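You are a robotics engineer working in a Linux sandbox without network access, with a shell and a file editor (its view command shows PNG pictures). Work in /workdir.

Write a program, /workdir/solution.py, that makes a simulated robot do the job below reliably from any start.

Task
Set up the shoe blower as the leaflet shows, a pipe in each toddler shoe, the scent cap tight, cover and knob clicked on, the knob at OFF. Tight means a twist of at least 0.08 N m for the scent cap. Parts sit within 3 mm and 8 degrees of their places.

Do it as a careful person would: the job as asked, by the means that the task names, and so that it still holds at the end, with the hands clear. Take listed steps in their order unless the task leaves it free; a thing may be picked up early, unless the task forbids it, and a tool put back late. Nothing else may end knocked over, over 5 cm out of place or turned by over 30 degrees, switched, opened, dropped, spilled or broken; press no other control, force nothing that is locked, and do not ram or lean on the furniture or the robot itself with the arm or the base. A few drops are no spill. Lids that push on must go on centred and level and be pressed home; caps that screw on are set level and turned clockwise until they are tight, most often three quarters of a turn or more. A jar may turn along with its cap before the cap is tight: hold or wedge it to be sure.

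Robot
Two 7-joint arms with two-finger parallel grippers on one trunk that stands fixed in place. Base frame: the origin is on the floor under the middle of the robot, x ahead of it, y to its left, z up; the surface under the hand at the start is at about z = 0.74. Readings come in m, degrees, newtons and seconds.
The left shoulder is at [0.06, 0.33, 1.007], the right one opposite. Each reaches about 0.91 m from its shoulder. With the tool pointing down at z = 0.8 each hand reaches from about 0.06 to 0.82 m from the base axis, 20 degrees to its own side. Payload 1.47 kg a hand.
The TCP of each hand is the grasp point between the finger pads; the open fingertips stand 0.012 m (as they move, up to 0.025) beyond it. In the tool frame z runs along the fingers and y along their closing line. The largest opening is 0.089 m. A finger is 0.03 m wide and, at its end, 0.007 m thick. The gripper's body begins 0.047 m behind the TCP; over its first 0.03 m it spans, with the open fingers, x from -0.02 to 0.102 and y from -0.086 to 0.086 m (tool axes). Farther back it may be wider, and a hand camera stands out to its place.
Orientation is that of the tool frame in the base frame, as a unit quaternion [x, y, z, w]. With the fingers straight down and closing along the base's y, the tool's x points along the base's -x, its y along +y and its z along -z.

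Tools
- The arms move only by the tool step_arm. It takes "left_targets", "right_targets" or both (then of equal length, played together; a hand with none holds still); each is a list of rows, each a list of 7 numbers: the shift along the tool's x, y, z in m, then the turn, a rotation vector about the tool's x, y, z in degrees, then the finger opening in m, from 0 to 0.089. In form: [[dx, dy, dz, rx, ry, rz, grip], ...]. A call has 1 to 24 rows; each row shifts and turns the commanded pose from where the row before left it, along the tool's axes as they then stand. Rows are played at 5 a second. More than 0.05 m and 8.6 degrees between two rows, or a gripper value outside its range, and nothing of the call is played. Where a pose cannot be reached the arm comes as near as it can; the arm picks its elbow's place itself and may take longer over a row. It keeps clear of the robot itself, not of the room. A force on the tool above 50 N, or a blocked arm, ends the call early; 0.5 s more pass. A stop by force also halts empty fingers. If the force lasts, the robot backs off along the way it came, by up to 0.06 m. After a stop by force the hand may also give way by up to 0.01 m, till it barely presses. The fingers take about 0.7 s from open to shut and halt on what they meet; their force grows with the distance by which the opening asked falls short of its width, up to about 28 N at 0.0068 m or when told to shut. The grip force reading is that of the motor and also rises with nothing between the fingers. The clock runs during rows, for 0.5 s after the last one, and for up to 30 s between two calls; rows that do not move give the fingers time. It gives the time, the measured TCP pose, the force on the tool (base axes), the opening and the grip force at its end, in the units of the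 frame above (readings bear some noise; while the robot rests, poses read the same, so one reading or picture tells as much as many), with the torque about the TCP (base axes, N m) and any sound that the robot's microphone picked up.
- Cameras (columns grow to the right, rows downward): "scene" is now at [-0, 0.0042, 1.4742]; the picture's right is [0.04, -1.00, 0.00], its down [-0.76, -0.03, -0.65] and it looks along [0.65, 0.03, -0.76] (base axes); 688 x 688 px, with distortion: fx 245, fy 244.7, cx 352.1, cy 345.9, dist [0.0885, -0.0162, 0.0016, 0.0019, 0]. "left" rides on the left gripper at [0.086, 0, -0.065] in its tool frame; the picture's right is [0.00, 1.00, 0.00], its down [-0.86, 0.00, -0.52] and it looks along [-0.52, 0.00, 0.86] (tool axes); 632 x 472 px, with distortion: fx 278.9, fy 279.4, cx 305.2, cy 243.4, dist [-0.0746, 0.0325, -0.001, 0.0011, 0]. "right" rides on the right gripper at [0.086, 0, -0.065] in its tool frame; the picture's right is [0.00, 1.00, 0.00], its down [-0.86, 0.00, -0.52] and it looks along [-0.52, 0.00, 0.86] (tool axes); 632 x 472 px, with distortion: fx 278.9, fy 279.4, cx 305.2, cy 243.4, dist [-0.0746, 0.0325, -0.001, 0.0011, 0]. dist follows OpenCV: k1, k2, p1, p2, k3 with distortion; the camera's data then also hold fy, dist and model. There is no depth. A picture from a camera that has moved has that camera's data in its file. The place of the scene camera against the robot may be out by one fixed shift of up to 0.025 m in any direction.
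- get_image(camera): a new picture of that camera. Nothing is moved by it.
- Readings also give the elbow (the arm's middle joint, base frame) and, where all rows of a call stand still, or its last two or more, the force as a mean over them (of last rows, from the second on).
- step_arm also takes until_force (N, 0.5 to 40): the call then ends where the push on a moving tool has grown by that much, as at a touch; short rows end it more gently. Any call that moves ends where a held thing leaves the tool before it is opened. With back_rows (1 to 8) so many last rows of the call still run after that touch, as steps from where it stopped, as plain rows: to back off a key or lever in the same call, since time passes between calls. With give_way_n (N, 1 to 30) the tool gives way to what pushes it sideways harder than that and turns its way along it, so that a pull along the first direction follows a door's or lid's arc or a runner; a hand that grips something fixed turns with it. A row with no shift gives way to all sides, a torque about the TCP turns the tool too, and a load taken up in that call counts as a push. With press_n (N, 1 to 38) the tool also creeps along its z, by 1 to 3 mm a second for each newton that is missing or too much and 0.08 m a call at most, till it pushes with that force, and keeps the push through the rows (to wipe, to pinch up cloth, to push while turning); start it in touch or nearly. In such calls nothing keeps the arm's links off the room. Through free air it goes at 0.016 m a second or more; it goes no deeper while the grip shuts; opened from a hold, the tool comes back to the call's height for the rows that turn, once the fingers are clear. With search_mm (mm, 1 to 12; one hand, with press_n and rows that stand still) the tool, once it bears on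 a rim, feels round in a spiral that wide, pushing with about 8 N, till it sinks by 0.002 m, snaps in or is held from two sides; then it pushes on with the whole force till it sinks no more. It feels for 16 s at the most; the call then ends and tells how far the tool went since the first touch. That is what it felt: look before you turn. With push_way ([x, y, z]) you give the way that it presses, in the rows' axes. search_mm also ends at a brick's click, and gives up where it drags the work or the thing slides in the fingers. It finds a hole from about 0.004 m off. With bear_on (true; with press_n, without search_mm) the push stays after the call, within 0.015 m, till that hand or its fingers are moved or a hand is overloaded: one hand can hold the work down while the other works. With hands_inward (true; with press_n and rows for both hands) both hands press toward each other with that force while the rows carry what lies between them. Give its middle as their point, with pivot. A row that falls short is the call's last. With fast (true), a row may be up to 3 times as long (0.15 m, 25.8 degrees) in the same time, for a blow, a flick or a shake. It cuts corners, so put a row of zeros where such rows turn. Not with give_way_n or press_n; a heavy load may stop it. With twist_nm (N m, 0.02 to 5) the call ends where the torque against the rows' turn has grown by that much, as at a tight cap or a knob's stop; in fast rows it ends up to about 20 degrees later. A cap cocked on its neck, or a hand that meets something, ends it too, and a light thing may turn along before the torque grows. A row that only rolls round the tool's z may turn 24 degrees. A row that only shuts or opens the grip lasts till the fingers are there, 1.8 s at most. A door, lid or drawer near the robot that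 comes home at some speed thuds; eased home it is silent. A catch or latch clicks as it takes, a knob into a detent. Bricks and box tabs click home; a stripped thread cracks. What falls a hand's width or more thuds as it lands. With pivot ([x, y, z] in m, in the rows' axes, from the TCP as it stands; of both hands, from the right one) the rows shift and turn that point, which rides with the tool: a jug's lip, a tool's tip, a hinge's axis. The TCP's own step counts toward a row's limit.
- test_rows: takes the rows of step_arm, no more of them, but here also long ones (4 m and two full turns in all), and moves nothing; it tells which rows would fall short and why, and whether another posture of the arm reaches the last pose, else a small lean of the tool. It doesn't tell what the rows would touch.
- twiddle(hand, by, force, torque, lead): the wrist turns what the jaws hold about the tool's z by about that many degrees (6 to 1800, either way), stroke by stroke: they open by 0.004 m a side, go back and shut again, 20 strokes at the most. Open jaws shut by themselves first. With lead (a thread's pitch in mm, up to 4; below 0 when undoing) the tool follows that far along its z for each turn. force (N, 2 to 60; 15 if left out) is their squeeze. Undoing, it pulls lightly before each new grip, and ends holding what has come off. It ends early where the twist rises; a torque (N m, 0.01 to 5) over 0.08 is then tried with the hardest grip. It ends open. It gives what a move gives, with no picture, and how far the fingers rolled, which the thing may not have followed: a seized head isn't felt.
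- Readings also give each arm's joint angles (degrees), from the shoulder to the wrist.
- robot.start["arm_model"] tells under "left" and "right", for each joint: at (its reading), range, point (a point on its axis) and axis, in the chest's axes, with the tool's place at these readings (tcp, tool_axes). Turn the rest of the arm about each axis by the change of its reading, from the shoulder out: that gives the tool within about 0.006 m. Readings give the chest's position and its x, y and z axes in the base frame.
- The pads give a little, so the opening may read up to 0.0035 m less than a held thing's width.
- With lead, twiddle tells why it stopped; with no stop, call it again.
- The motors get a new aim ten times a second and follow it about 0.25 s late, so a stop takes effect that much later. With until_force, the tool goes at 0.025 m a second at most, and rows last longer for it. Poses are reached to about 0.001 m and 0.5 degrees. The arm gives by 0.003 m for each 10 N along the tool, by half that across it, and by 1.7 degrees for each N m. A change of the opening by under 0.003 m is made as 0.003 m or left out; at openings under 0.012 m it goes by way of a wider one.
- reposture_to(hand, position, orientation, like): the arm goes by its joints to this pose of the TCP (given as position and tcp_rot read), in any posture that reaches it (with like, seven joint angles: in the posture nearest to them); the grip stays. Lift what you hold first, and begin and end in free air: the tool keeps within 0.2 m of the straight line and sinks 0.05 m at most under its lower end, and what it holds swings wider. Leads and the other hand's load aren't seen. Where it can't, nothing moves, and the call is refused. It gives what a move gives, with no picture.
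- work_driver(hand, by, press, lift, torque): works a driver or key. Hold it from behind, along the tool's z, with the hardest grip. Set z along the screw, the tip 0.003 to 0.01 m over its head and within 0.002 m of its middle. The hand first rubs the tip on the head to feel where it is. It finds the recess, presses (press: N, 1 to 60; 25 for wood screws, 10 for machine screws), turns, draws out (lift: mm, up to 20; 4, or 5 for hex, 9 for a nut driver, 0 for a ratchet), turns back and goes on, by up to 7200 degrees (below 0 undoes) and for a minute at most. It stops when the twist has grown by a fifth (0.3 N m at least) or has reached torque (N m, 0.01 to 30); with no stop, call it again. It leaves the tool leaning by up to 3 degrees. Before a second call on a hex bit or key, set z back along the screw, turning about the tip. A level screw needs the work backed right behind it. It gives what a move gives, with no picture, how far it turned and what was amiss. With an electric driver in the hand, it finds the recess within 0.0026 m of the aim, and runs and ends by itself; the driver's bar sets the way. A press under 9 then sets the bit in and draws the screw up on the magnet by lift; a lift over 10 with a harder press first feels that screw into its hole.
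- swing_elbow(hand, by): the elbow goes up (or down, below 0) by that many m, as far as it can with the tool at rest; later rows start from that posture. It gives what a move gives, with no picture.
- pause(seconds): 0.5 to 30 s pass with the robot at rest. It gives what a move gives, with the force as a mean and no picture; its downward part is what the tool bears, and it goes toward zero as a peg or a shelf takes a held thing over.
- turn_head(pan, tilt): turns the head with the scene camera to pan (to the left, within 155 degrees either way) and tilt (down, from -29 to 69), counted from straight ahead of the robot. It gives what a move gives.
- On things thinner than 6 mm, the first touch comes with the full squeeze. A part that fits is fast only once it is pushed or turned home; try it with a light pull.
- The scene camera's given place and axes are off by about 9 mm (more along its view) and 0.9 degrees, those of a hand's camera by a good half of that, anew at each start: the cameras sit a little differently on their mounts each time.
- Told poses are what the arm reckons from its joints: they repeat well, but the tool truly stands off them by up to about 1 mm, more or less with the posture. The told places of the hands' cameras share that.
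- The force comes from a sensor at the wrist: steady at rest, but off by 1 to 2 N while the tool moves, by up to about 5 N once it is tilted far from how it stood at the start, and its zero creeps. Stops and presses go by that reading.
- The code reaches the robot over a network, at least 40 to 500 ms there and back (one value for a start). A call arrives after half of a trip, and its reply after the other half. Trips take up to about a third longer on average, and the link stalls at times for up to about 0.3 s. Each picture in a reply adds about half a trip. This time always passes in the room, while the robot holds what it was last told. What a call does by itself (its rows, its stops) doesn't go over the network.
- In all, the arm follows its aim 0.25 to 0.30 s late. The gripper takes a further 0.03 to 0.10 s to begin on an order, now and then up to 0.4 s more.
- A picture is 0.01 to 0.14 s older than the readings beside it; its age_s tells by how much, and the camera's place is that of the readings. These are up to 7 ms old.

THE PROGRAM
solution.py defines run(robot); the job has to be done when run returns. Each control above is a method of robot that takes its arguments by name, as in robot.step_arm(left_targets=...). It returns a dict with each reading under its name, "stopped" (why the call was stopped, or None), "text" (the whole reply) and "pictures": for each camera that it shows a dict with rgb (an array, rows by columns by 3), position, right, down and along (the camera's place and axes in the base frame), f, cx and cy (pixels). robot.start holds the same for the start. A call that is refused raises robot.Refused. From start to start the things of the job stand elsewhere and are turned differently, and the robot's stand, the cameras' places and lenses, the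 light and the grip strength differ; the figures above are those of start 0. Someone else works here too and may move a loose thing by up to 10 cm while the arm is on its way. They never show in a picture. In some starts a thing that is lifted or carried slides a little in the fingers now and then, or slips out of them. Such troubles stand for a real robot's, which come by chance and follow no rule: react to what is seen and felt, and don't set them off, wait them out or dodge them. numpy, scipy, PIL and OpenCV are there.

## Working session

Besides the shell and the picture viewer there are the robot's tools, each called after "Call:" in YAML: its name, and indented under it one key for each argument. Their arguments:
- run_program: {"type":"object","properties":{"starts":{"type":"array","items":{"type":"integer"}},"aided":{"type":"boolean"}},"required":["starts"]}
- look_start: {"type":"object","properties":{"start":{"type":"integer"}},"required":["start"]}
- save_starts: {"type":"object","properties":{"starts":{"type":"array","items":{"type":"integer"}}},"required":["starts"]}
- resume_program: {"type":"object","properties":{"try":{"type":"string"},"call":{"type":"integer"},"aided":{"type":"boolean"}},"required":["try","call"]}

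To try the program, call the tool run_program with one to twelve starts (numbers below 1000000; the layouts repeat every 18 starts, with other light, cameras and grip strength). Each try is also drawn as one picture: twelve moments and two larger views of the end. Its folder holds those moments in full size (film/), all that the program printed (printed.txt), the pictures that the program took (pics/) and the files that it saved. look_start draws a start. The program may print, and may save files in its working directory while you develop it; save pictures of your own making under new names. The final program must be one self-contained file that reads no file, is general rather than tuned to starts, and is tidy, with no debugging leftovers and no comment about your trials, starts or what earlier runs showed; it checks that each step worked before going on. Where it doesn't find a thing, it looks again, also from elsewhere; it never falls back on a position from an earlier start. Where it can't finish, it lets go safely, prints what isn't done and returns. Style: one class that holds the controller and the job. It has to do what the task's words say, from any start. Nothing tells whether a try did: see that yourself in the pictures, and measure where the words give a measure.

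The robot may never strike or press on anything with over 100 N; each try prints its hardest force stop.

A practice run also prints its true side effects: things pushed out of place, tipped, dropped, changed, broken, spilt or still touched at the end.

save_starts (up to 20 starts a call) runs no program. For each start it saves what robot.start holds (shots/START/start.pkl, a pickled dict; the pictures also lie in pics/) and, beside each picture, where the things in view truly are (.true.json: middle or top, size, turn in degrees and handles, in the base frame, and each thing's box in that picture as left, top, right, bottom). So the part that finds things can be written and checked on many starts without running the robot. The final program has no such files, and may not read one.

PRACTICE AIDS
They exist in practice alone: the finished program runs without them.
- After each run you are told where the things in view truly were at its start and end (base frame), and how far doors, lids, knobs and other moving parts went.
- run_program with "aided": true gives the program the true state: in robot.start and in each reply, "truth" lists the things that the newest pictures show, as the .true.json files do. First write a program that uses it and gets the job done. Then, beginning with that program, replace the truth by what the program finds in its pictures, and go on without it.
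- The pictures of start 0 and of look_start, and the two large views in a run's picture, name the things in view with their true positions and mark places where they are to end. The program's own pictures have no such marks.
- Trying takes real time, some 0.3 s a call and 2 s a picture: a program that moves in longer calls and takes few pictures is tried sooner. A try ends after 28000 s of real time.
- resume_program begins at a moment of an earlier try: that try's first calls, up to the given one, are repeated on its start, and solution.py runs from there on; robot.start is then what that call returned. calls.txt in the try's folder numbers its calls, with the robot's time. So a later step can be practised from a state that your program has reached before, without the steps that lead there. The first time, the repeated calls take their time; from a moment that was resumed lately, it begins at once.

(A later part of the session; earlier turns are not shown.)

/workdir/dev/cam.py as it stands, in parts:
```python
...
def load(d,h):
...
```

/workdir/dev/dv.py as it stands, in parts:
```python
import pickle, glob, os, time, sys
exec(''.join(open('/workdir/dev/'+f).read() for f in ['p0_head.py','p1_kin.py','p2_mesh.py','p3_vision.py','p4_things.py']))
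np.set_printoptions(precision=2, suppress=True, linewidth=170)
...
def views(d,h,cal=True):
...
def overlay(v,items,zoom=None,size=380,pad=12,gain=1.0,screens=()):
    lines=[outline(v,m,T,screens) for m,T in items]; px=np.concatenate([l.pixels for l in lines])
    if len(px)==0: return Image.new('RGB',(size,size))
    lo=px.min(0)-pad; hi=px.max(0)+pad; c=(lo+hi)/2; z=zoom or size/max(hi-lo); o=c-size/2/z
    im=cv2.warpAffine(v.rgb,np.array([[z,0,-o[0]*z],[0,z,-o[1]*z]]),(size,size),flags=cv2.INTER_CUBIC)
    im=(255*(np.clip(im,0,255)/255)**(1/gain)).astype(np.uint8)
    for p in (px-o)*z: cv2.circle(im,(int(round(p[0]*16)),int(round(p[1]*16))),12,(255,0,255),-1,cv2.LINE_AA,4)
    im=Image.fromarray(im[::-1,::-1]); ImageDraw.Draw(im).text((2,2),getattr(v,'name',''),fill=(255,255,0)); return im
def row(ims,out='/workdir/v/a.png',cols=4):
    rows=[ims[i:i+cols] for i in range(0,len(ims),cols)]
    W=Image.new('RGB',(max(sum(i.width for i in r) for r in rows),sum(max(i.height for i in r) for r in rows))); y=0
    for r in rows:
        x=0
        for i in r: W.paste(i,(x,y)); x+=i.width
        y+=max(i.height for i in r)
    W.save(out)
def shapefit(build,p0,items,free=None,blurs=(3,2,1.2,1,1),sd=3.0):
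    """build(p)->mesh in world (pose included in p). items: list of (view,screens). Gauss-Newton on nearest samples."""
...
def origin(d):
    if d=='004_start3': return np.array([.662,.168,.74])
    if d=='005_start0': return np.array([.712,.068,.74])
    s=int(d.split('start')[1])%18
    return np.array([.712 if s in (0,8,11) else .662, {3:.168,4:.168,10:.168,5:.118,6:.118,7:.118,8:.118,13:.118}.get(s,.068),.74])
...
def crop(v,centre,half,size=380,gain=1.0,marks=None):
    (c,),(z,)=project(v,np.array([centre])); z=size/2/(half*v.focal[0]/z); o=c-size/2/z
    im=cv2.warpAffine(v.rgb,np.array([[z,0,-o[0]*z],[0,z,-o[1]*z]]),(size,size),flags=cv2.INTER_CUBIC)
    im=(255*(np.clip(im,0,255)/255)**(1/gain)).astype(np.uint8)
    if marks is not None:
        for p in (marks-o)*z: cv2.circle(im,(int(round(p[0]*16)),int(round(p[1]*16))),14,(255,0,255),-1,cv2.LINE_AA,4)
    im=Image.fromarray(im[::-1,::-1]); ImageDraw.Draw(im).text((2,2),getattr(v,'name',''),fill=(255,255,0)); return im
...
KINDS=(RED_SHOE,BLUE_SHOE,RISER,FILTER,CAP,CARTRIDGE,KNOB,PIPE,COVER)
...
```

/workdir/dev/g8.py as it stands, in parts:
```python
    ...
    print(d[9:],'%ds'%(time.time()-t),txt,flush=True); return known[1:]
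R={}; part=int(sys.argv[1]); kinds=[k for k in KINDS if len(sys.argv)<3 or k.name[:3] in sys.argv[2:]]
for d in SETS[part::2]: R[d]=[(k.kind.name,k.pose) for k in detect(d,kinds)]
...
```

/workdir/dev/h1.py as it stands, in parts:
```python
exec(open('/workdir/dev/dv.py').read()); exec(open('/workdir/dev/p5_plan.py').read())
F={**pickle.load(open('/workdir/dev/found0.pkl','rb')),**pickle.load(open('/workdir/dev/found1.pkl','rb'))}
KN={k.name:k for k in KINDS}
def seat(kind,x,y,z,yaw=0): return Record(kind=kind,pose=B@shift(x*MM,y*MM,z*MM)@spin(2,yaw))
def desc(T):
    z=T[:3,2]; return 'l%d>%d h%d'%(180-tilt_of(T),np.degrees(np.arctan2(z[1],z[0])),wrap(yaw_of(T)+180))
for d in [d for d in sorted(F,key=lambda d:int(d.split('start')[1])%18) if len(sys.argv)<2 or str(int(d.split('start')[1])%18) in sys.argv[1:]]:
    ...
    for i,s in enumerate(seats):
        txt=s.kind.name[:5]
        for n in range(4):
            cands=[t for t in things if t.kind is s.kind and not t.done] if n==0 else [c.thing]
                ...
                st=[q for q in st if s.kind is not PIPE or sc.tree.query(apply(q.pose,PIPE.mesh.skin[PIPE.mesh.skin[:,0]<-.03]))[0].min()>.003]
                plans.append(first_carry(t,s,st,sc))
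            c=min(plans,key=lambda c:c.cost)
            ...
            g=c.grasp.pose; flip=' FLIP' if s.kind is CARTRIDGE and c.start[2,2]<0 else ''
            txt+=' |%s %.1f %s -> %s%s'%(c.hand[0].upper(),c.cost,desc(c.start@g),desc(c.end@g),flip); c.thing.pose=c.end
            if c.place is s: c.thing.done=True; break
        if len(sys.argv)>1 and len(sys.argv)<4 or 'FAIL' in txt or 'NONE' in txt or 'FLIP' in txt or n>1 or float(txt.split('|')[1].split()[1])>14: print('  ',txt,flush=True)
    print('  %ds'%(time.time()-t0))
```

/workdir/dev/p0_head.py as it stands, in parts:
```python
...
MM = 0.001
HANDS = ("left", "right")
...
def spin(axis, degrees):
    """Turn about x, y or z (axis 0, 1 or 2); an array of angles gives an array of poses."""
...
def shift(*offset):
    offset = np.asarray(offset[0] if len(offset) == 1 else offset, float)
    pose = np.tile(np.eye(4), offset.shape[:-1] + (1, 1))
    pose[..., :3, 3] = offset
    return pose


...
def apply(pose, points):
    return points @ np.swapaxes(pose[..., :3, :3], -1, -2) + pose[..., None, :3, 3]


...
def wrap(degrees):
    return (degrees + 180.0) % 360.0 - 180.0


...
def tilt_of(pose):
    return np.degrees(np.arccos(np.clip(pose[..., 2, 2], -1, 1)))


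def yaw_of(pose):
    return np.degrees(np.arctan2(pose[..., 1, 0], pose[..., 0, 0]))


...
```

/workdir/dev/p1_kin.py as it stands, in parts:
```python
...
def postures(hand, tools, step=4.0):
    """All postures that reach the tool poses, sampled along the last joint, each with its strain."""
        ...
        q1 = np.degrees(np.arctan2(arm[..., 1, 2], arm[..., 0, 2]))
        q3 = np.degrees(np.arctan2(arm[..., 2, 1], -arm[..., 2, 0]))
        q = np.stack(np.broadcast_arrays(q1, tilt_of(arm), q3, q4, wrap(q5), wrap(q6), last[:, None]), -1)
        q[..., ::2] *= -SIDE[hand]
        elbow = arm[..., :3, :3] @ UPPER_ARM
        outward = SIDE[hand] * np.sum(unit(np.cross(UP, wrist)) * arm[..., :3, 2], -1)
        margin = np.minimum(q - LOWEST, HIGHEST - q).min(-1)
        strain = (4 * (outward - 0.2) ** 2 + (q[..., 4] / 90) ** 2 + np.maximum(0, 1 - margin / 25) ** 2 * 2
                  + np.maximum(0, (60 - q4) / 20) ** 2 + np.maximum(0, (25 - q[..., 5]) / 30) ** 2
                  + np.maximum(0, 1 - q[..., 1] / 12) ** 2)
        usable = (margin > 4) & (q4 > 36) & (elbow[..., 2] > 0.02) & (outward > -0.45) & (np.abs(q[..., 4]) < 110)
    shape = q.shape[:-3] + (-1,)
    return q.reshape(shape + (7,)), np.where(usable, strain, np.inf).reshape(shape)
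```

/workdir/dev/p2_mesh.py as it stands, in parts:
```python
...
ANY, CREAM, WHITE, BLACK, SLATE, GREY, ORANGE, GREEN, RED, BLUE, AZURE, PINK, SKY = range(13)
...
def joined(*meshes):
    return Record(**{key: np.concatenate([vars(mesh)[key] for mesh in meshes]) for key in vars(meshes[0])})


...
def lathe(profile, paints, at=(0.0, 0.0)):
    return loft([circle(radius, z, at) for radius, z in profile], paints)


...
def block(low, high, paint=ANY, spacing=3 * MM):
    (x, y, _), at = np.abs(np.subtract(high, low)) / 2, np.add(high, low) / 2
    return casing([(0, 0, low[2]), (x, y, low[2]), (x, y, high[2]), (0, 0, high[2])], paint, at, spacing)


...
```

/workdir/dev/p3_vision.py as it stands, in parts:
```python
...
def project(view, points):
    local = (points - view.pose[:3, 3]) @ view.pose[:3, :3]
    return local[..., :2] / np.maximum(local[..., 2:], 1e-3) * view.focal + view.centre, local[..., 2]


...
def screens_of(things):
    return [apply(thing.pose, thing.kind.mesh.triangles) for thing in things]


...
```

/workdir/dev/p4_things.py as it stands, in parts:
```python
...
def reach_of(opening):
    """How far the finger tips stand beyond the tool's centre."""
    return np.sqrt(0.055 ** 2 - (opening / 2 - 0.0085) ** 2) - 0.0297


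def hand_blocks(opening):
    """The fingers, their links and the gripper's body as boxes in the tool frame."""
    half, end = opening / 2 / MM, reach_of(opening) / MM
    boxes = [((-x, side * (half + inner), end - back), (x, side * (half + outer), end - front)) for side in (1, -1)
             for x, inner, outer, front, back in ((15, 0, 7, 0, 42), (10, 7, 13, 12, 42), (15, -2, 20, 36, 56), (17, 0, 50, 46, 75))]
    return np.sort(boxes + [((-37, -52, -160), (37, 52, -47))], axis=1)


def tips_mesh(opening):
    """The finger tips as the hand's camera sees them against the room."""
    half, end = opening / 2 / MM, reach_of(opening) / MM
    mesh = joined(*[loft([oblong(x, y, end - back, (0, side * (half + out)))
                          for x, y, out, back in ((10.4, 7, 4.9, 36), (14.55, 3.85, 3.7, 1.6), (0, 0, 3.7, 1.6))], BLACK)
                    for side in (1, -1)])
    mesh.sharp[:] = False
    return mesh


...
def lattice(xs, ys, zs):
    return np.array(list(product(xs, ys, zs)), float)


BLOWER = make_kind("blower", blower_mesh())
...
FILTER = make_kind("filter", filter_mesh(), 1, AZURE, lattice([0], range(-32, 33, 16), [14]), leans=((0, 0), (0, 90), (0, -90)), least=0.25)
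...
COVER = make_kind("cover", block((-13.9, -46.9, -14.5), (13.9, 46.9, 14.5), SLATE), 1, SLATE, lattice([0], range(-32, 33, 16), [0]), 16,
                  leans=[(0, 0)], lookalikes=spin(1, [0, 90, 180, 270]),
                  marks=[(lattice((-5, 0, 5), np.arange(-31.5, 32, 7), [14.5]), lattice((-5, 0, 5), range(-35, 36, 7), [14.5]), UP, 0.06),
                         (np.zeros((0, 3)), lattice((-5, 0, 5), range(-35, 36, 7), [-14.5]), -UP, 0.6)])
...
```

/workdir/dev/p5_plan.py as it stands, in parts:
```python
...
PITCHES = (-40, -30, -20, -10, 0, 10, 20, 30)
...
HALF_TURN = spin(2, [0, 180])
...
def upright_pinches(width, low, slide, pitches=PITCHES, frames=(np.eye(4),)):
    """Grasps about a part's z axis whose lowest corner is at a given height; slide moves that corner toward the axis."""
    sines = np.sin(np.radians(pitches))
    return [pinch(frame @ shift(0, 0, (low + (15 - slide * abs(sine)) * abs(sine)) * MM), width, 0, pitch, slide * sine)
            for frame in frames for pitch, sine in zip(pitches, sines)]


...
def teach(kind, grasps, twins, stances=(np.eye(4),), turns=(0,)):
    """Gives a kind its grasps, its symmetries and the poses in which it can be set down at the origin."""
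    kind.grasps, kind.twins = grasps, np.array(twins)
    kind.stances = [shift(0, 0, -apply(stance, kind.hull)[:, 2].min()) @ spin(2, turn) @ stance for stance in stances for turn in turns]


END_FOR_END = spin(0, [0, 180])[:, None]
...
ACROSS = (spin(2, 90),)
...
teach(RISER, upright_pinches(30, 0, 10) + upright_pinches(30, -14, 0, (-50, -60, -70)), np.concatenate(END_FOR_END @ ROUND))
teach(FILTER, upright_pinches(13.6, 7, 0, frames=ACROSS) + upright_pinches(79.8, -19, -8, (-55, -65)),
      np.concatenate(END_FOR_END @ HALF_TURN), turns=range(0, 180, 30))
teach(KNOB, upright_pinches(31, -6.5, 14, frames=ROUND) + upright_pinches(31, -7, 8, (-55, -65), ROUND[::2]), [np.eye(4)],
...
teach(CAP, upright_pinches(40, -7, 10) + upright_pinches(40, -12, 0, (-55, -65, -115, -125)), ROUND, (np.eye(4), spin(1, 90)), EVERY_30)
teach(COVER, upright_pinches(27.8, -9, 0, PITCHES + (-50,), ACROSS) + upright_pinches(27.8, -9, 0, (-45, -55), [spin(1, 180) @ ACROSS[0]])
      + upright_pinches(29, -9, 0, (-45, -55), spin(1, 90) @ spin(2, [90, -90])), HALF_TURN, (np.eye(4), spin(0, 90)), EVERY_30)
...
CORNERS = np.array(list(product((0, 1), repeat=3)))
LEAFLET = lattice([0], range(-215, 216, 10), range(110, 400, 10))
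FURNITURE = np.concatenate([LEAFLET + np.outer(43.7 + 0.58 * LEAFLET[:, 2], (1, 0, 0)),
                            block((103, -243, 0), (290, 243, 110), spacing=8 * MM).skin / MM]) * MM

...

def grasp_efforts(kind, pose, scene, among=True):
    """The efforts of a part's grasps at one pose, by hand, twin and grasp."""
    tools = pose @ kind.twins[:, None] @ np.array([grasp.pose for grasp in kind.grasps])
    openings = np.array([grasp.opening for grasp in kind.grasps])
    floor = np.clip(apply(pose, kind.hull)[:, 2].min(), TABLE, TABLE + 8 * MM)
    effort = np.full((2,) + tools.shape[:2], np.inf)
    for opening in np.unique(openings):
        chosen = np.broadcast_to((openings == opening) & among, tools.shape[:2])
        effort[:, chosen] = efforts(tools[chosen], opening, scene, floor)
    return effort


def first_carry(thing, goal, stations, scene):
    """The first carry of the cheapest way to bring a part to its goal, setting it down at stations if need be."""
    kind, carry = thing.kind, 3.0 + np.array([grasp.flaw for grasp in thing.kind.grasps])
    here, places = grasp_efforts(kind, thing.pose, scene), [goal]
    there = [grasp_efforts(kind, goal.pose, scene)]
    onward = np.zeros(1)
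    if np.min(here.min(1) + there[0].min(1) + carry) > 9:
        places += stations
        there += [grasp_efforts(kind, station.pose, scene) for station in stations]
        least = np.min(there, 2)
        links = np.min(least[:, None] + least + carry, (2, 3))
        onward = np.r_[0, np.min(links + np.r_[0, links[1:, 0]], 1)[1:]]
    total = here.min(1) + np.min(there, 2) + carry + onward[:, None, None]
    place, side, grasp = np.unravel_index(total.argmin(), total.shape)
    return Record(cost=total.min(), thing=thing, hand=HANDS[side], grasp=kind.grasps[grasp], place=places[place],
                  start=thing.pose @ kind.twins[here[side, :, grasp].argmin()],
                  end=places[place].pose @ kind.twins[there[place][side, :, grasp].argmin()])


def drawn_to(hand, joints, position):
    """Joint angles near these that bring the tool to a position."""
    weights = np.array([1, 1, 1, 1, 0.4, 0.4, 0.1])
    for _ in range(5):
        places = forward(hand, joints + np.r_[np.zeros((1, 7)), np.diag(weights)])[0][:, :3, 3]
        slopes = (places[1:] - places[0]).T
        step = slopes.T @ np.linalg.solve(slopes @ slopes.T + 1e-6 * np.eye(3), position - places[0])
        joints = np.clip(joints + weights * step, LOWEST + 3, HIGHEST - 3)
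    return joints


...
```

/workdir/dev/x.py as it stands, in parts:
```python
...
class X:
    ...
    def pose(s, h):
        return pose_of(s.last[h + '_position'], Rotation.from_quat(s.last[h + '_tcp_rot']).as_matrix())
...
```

```bash
cd /workdir/dev; cat > h3.py <<'E'
exec(open('/workdir/dev/dv.py').read())
ims=[]
P=np.r_[[(107.5+0.58*(z-110),y,z) for y in (-210,210) for z in range(110,300,6)],[(107.5,y,110) for y in range(-210,210,6)],[(103,y,z) for y in (-243,243) for z in range(0,110,6)],[(x,y,110) for y in (-243,243) for x in range(103,290,6)]]*MM
for d in ('007_start18','007_start21','007_start26','007_start35'):
    V=views(d,'L')+views(d,'R'); o=origin(d)
    for v,c in ((V[3],(.11,.21,.11)),(V[0],(.11,.18,.10)),(V[4],(.11,-.2,.09))):
        ims.append(crop(v,o+c,0.1,400,1.4,project(v,P+o)[0])); ImageDraw.Draw(ims[-1]).text((40,2),d,fill=(255,255,0))
row([ims[i*3+j] for j in range(3) for i in range(4)])
E
python3 h3.py
```

```text
(no output)
```

View /workdir/v/a.png

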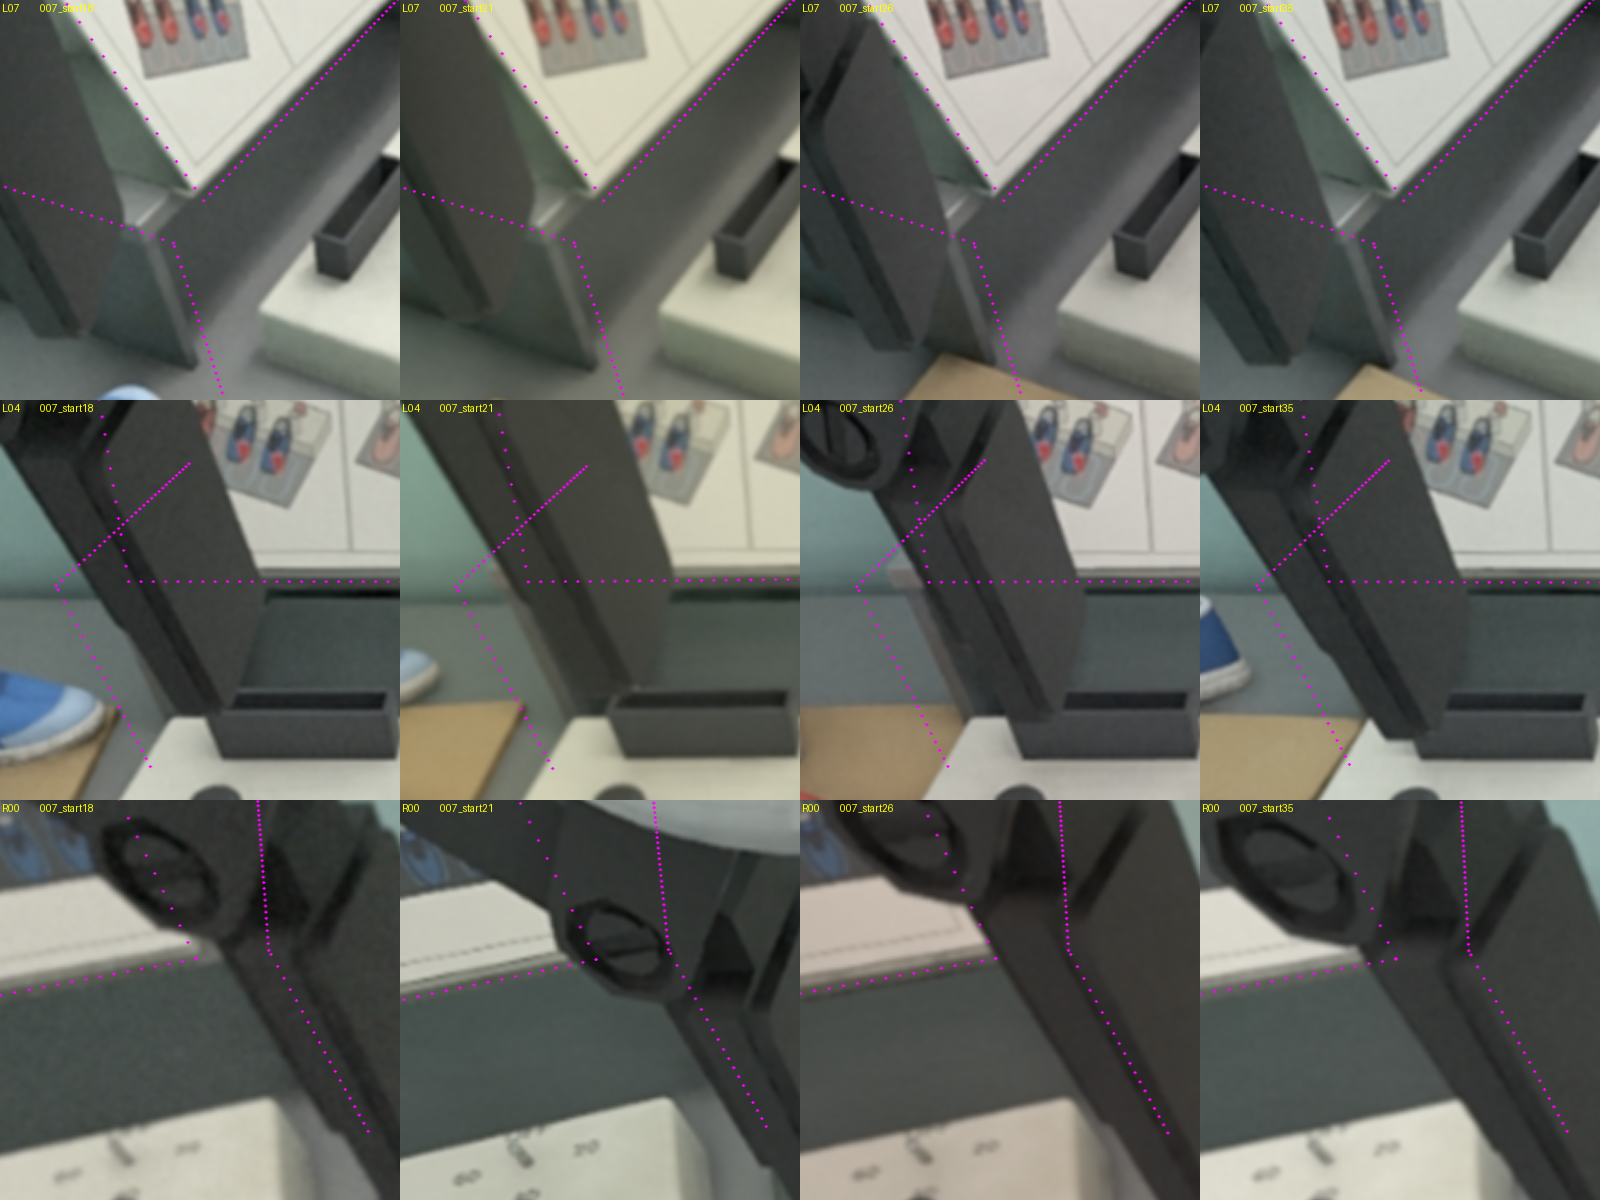

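```bash
cd /workdir/dev
python3 - <<'E'
import re
s=open('p4_things.py').read()
old=s[s.index('    half, end = opening / 2 / MM, reach_of(opening) / MM\n    boxes'):s.index('def tips_mesh')]
new='''    half, end = opening / 2 / MM, reach_of(opening) / MM
    finger = ((15, 0, 7, 0, 42), (10, 7, 13, 12, 42), (15, -2, 20, 36, 56), (17, 0, 32, 49, 75),
              (15, 25, 42 - 0.11 * half, 57 + 0.18 * half, 85), (12, 25, 52 - 0.22 * half, 65 + 0.3 * half, 100))
    boxes = [((-x, side * (half + inner), end - back), (x, side * (half + outer), end - front))
             for side in (1, -1) for x, inner, outer, front, back in finger]
    return np.sort(boxes + [((-37, -52, -160), (37, 52, -47))], axis=1)


'''
open('p4_things.py','w').write(s.replace(old,new))
s=open('p1_kin.py').read()
open('p1_kin.py','w').write(s.replace('(60 - q4) / 20','(62 - q4) / 12'))
s=open('p5_plan.py').read()
s=s.replace('''LEAFLET = lattice([0], range(-215, 216, 10), range(110, 400, 10))
FURNITURE = np.concatenate([LEAFLET + np.outer(43.7 + 0.58 * LEAFLET[:, 2], (1, 0, 0)),
                            block((103, -243, 0), (290, 243, 110), spacing=8 * MM).skin / MM]) * MM''','''LEAFLET = apply(shift(0.116, 0, 0.114) @ spin(1, 30), lattice([0], range(-210, 211, 10), range(0, 330, 10)) * MM)
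FURNITURE = np.r_[LEAFLET, block((114, -234, 0), (290, 234, 112), spacing=8 * MM).skin]''')
s=s.replace('''teach(FILTER, upright_pinches(13.6, 7, 0, frames=ACROSS) + upright_pinches(79.8, -19, -8, (-55, -65)),
      np.concatenate(END_FOR_END @ HALF_TURN), turns=range(0, 180, 30))''','''teach(FILTER, upright_pinches(13.6, 7, 0, frames=ACROSS) + upright_pinches(79.8, 7, 10) + upright_pinches(79.8, -19, -8, (-55, -65)),
      np.concatenate(END_FOR_END @ HALF_TURN), turns=range(0, 180, 30))''')
s=s.replace('upright_pinches(27.8, -9, 0, PITCHES + (-50,), ACROSS) + upright_pinches(27.8, -9, 0, (-45, -55), [spin(1, 180) @ ACROSS[0]])','upright_pinches(27.8, -4, 0, frames=ACROSS) + upright_pinches(27.8, -9, 0, (-45, -55), spin(1, [0, 180]) @ ACROSS[0])')
a=s.index('def first_carry'); b=s.index('def drawn_to')
s=s[:a]+'''def first_carry(thing, goals, stations, scene):
    """The first carry of the cheapest way to bring a part to one of its goals, setting it down at stations if need be."""
    kind, carry = thing.kind, 3.0 + np.array([grasp.flaw for grasp in thing.kind.grasps])
    here, there = grasp_efforts(kind, thing.pose, scene), [grasp_efforts(kind, goal.pose, scene) for goal in goals]
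    places, onward = goals, np.array([goal.flaw for goal in goals])
    if np.min(here.min(1) + np.min(there, 2) + carry) > 7.5:
        places, there = goals + stations, there + [grasp_efforts(kind, station.pose, scene) for station in stations]
        least = np.min(there, 2)
        links = np.min(least[:, None] + least + carry, (2, 3))[len(goals):]
        onward = np.r_[onward, np.full(len(stations), np.inf)]
        for _ in range(2):
            onward[len(goals):] = np.min(links + onward, 1)
    total = here.min(1) + np.min(there, 2) + carry + onward[:, None, None]
    place, side, grasp = np.unravel_index(total.argmin(), total.shape)
    return Record(cost=total.min(), thing=thing, hand=HANDS[side], grasp=kind.grasps[grasp], place=places[place],
                  start=thing.pose @ kind.twins[here[side, :, grasp].argmin()],
                  end=places[place].pose @ kind.twins[there[place][side, :, grasp].argmin()])


'''+s[b:]
s=s.replace('def grasp_efforts(kind, pose, scene, among=True):','def grasp_efforts(kind, pose, scene):').replace('np.broadcast_to((openings == opening) & among, tools.shape[:2])','np.broadcast_to(openings == opening, tools.shape[:2])')
open('p5_plan.py','w').write(s)
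s=open('h1.py').read()
s=s.replace('return Record(kind=kind,pose=B@','return Record(kind=kind,flaw=0.,pose=B@').replace('first_carry(t,s,st,sc)','first_carry(t,G,st,sc)').replace("        txt=s.kind.name[:5]\n","        txt=s.kind.name[:5]; G=[s]+[Record(flaw=1.,pose=s.pose@shift(0,0,-.0145)@spin(1,-3.5)@shift(0,0,.0145))]*(s.kind is COVER)\n").replace('if c.place is s:','if any(c.place is q for q in G):')
s=s.replace("def desc(T):\n    z=T[:3,2]; return 'l%d>%d h%d'%(180-tilt_of(T),np.degrees(np.arctan2(z[1],z[0])),wrap(yaw_of(T)+180))","def desc(T):\n    q,s=postures(c.hand,T); z=T[:3,2]; return 'l%d>%d h%d q%d'%(180-tilt_of(T),np.degrees(np.arctan2(z[1],z[0])),wrap(yaw_of(T)+180),q[s.argmin(),3])")
s=s.replace("' |%s %.1f %s -> %s%s'%(c.hand[0].upper(),c.cost,","' |%s %.1f w%d %s -> %s%s'%(c.hand[0].upper(),c.cost,c.grasp.width*1000,").replace("len(sys.argv)<4","len(sys.argv)<3").replace("or n>1 or float(txt.split('|')[1].split()[1])>14","or n>0 and s.kind not in (FILTER,COVER) or n>1 or float(txt.split('|')[1].split()[1])>(7 if n==0 else 12)")
open('h1.py','w').write(s)
E
export OMP_NUM_THREADS=1; (python3 h1.py 0 > /tmp/a.txt 2>&1 &  python3 h1.py 3 > /tmp/b.txt 2>&1; wait); cat /tmp/a.txt /tmp/b.txt;  (python3 h1.py 1 2 5 7 8 9 > /tmp/a.txt 2>&1 &  python3 h1.py 11 12 13 14 15 17 > /tmp/b.txt 2>&1; wait); cat /tmp/a.txt /tmp/b.txt
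```

```text
== 0 [0.71 0.07 0.74]
   cartr |L 4.6 w23 l18>-70 h108 q64 -> l19>-45 h135 q59
   filte |R 7.1 w13 l2>166 h-89 q110 -> l0>180 h-180 q121 |L 4.1 w79 l10>-90 h-90 q128 -> l10>0 h0 q60
   knob |R 5.4 w31 l21>52 h-126 q126 -> l19>30 h-150 q66
   cap |L 3.3 w40 l16>-112 h24 q85 -> l19>-29 h150 q63
   cover |L 7.9 w27 l39>-88 h88 q57 -> l40>-85 h87 q53
   riser |L 3.6 w30 l30>-63 h115 q62 -> l30>-90 h90 q76
   riser |R 3.6 w30 l30>100 h-79 q80 -> l30>59 h-120 q63
   riser |R 3.3 w30 l19>56 h-124 q110 -> l19>75 h-105 q64
   riser |R 3.1 w30 l9>68 h-113 q101 -> l10>75 h-105 q67
   red s |L 3.1 w44 l0>30 h-78 q123 -> l0>180 h-180 q106
   blue  |L 3.1 w44 l0>-3 h-85 q100 -> l0>180 h-180 q62
   red s |L 3.1 w44 l0>-80 h-84 q69 -> l0>180 h-180 q98
   blue  |L 5.0 w44 l14>9 h-78 q49 -> l14>-90 h-180 q93
   pipe |R 4.3 w21 l46>68 h169 q71 -> l46>69 h169 q65
   pipe |R 3.4 w21 l20>42 h176 q79 -> l21>44 h176 q62
   pipe |R 3.3 w21 l22>46 h176 q78 -> l21>44 h176 q85
   pipe |R 11.0 w21 l34>-32 h138 q95 -> l54>-45 h-45 q102 |R 3.2 w21 l14>44 h-135 q88 -> l14>0 h-180 q89
  20s
== 3 [0.66 0.17 0.74]
   cartr |L 9.3 w23 l32>-95 h-88 q112 -> l50>180 h0 q80 |L 4.4 w23 l20>-165 h-165 q118 -> l20>-45 h-45 q89
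   filte |L 4.9 w79 l18>1 h179 q53 -> l19>0 h-180 q99
   knob |L 5.2 w31 l20>-15 h160 q89 -> l19>-45 h135 q78
   cap |L 3.2 w40 l12>-30 h-138 q107 -> l10>-59 h-60 q73
   cover |R 9.3 w29 l45>92 h-88 q143 -> l45>119 h120 q130 |L 4.4 w27 l69>-150 h29 q92 -> l20>-80 h-91 q77
   riser |L 3.1 w30 l10>-62 h115 q76 -> l10>-120 h60 q85
   riser |L 3.2 w30 l10>-41 h139 q61 -> l10>-120 h60 q84
   riser |R 3.3 w30 l19>62 h62 q120 -> l20>75 h75 q63
   riser |R 3.1 w30 l9>67 h67 q115 -> l10>90 h90 q66
   red s |L 3.1 w44 l0>-77 h-85 q73 -> l0>180 h-180 q121
   blue  |L 3.1 w44 l0>-31 h93 q102 -> l0>0 h0 q98
   red s |L 3.1 w44 l7>4 h-35 q143 -> l0>180 h-180 q118
   blue  |L 14.1 w44 l20>2 h-60 q40 -> l30>149 h83 q91 |L 3.1 w44 l0>-90 h-90 q126 -> l0>0 h0 q110
   pipe |L 4.0 w21 l32>-22 h-171 q72 -> l33>-24 h-171 q131
   pipe |R 3.7 w21 l33>61 h172 q95 -> l33>61 h172 q69
   pipe |R 3.3 w21 l21>43 h176 q94 -> l21>44 h176 q81
   pipe |R 3.1 w21 l15>90 h-179 q72 -> l14>90 h-180 q79
  15s
== 1 [0.66 0.07 0.74]
  13s
== 2 [0.66 0.07 0.74]
   pipe |R 11.8 w21 l28>-14 h-11 q111 -> l65>-45 h135 q110 |R 3.1 w21 l0>-135 h-135 q83 -> l0>180 h-180 q82
  22s
== 5 [0.66 0.12 0.74]
  15s
== 7 [0.66 0.12 0.74]
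   cartr |R 9.0 w23 l51>-91 h90 q73 -> l30>14 h14 q66
   filte |L 7.1 w13 l29>-94 h-88 q57 -> l30>-90 h-90 q71
   pipe NONE
  14s
== 8 [0.71 0.12 0.74]
   blue  |L 7.0 w44 l30>45 h-133 q57 -> l30>180 h0 q87 |L 3.1 w44 l0>180 h-180 q118 -> l0>180 h-180 q91
  24s
== 9 [0.66 0.07 0.74]
   cartr |R 8.3 w23 l49>-86 h83 q89 -> l30>14 h14 q77
  15s
== 11 [0.71 0.07 0.74]
   cover |L 7.8 w27 l29>-88 h89 q40 -> l30>-83 h87 q54
   pipe NONE
  11s
== 12 [0.66 0.07 0.74]
  13s
== 13 [0.66 0.12 0.74]
   pipe |R 7.6 w21 l24>89 h-169 q64 -> l52>50 h157 q121
   pipe |R 14.8 w21 l13>-122 h114 q70 -> l75>-15 h75 q111 |R 3.1 w21 l0>-90 h-90 q69 -> l0>180 h-180 q75
  26s
== 14 [0.66 0.07 0.74]
   cartr |R 7.1 w23 l47>-92 h99 q88 -> l30>14 h14 q77
   cover |L 7.7 w27 l29>-141 h39 q42 -> l30>-83 h87 q78
   pipe FAIL!!! [ 160.35 -453.66   12.72]
  22s
== 15 [0.66 0.07 0.74]
   pipe |R 10.7 w21 l42>50 h-126 q96 -> l54>-45 h-45 q111 |R 3.1 w21 l0>-135 h-135 q83 -> l0>180 h-180 q82
  24s
== 17 [0.66 0.07 0.74]
  15s
```

```bash
cd /workdir/dev; cat > h4.py <<'E'
exec(open('/workdir/dev/dv.py').read())
F={**pickle.load(open('/workdir/dev/found0.pkl','rb')),**pickle.load(open('/workdir/dev/found1.pkl','rb'))}
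KN={k.name:k for k in KINDS}; ims=[]
def build(p):
    x0,x1,y0,y1,cx,r,h=p
    return joined(block((x0,y0,0),(x1,y1,8),ANY,6*MM),*[lathe([(r,8),(r,h),(11.5,h),(11.5,8)],[GREY,GREY,ANY],(cx,-273-58*i)) for i in range(4)]),shift(o)
for d in ('007_start31','006_start7','007_start30'):
    V=views(d,'R'); o=origin(d); S=screens_of([Record(kind=KN[n],pose=p) for n,p in F[d]]+[Record(kind=BLOWER,pose=shift(o))])
    p=shapefit(build,(-205,100,-470,-240,88,15,42),[(v,S) for v in V],blurs=(8,5,3,2,1.2,1),sd=10)
    m,T=build(p); ims+=[overlay(v,[(m,T)],size=560,gain=1.5,screens=S) for v in V[1:3]]
    print([ (p[:3,3]-o)*1000 for n,p in F[d] if n=='pipe'])
row(ims[:3],cols=3)
d='007_start32'; o=origin(d); print([(p[:3,:3],(p[:3,3]-o)*1000) for n,p in F[d] if n=='pipe' and tilt_of(p)>30])
E
python3 h4.py
```

```text
  firm 0.68 rms 0.38 [-212.32  116.34 -472.42 -243.8    87.09   15.12   45.09]
[array([  87.02, -389.21,   80.17]), array([  86.95, -330.94,   80.3 ]), array([  18.6 , -423.14,   24.42]), array([ 119.91, -205.72,   42.36])]
  firm 0.60 rms 0.45 [-211.81  116.8  -473.   -244.18   87.77   15.06   44.72]
[array([  55.36, -460.74,   51.31]), array([  87.79, -389.98,   80.29]), array([  87.49, -331.29,   80.45])]
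  firm 0.55 rms 0.57 [-210.03  117.48 -471.46 -241.76   89.98   14.12   42.5 ]
[array([  89.25, -445.42,   79.55]), array([  89.26, -386.96,   78.99]), array([ 152.91, -288.66,   39.43]), array([  84.98, -279.6 ,   84.42])]
[(array([[ 0.5 , -0.  ,  0.86],
       [ 0.86, -0.03, -0.5 ],
       [ 0.03,  1.  , -0.01]]), array([ 160.35, -453.66,   12.72]))]
```

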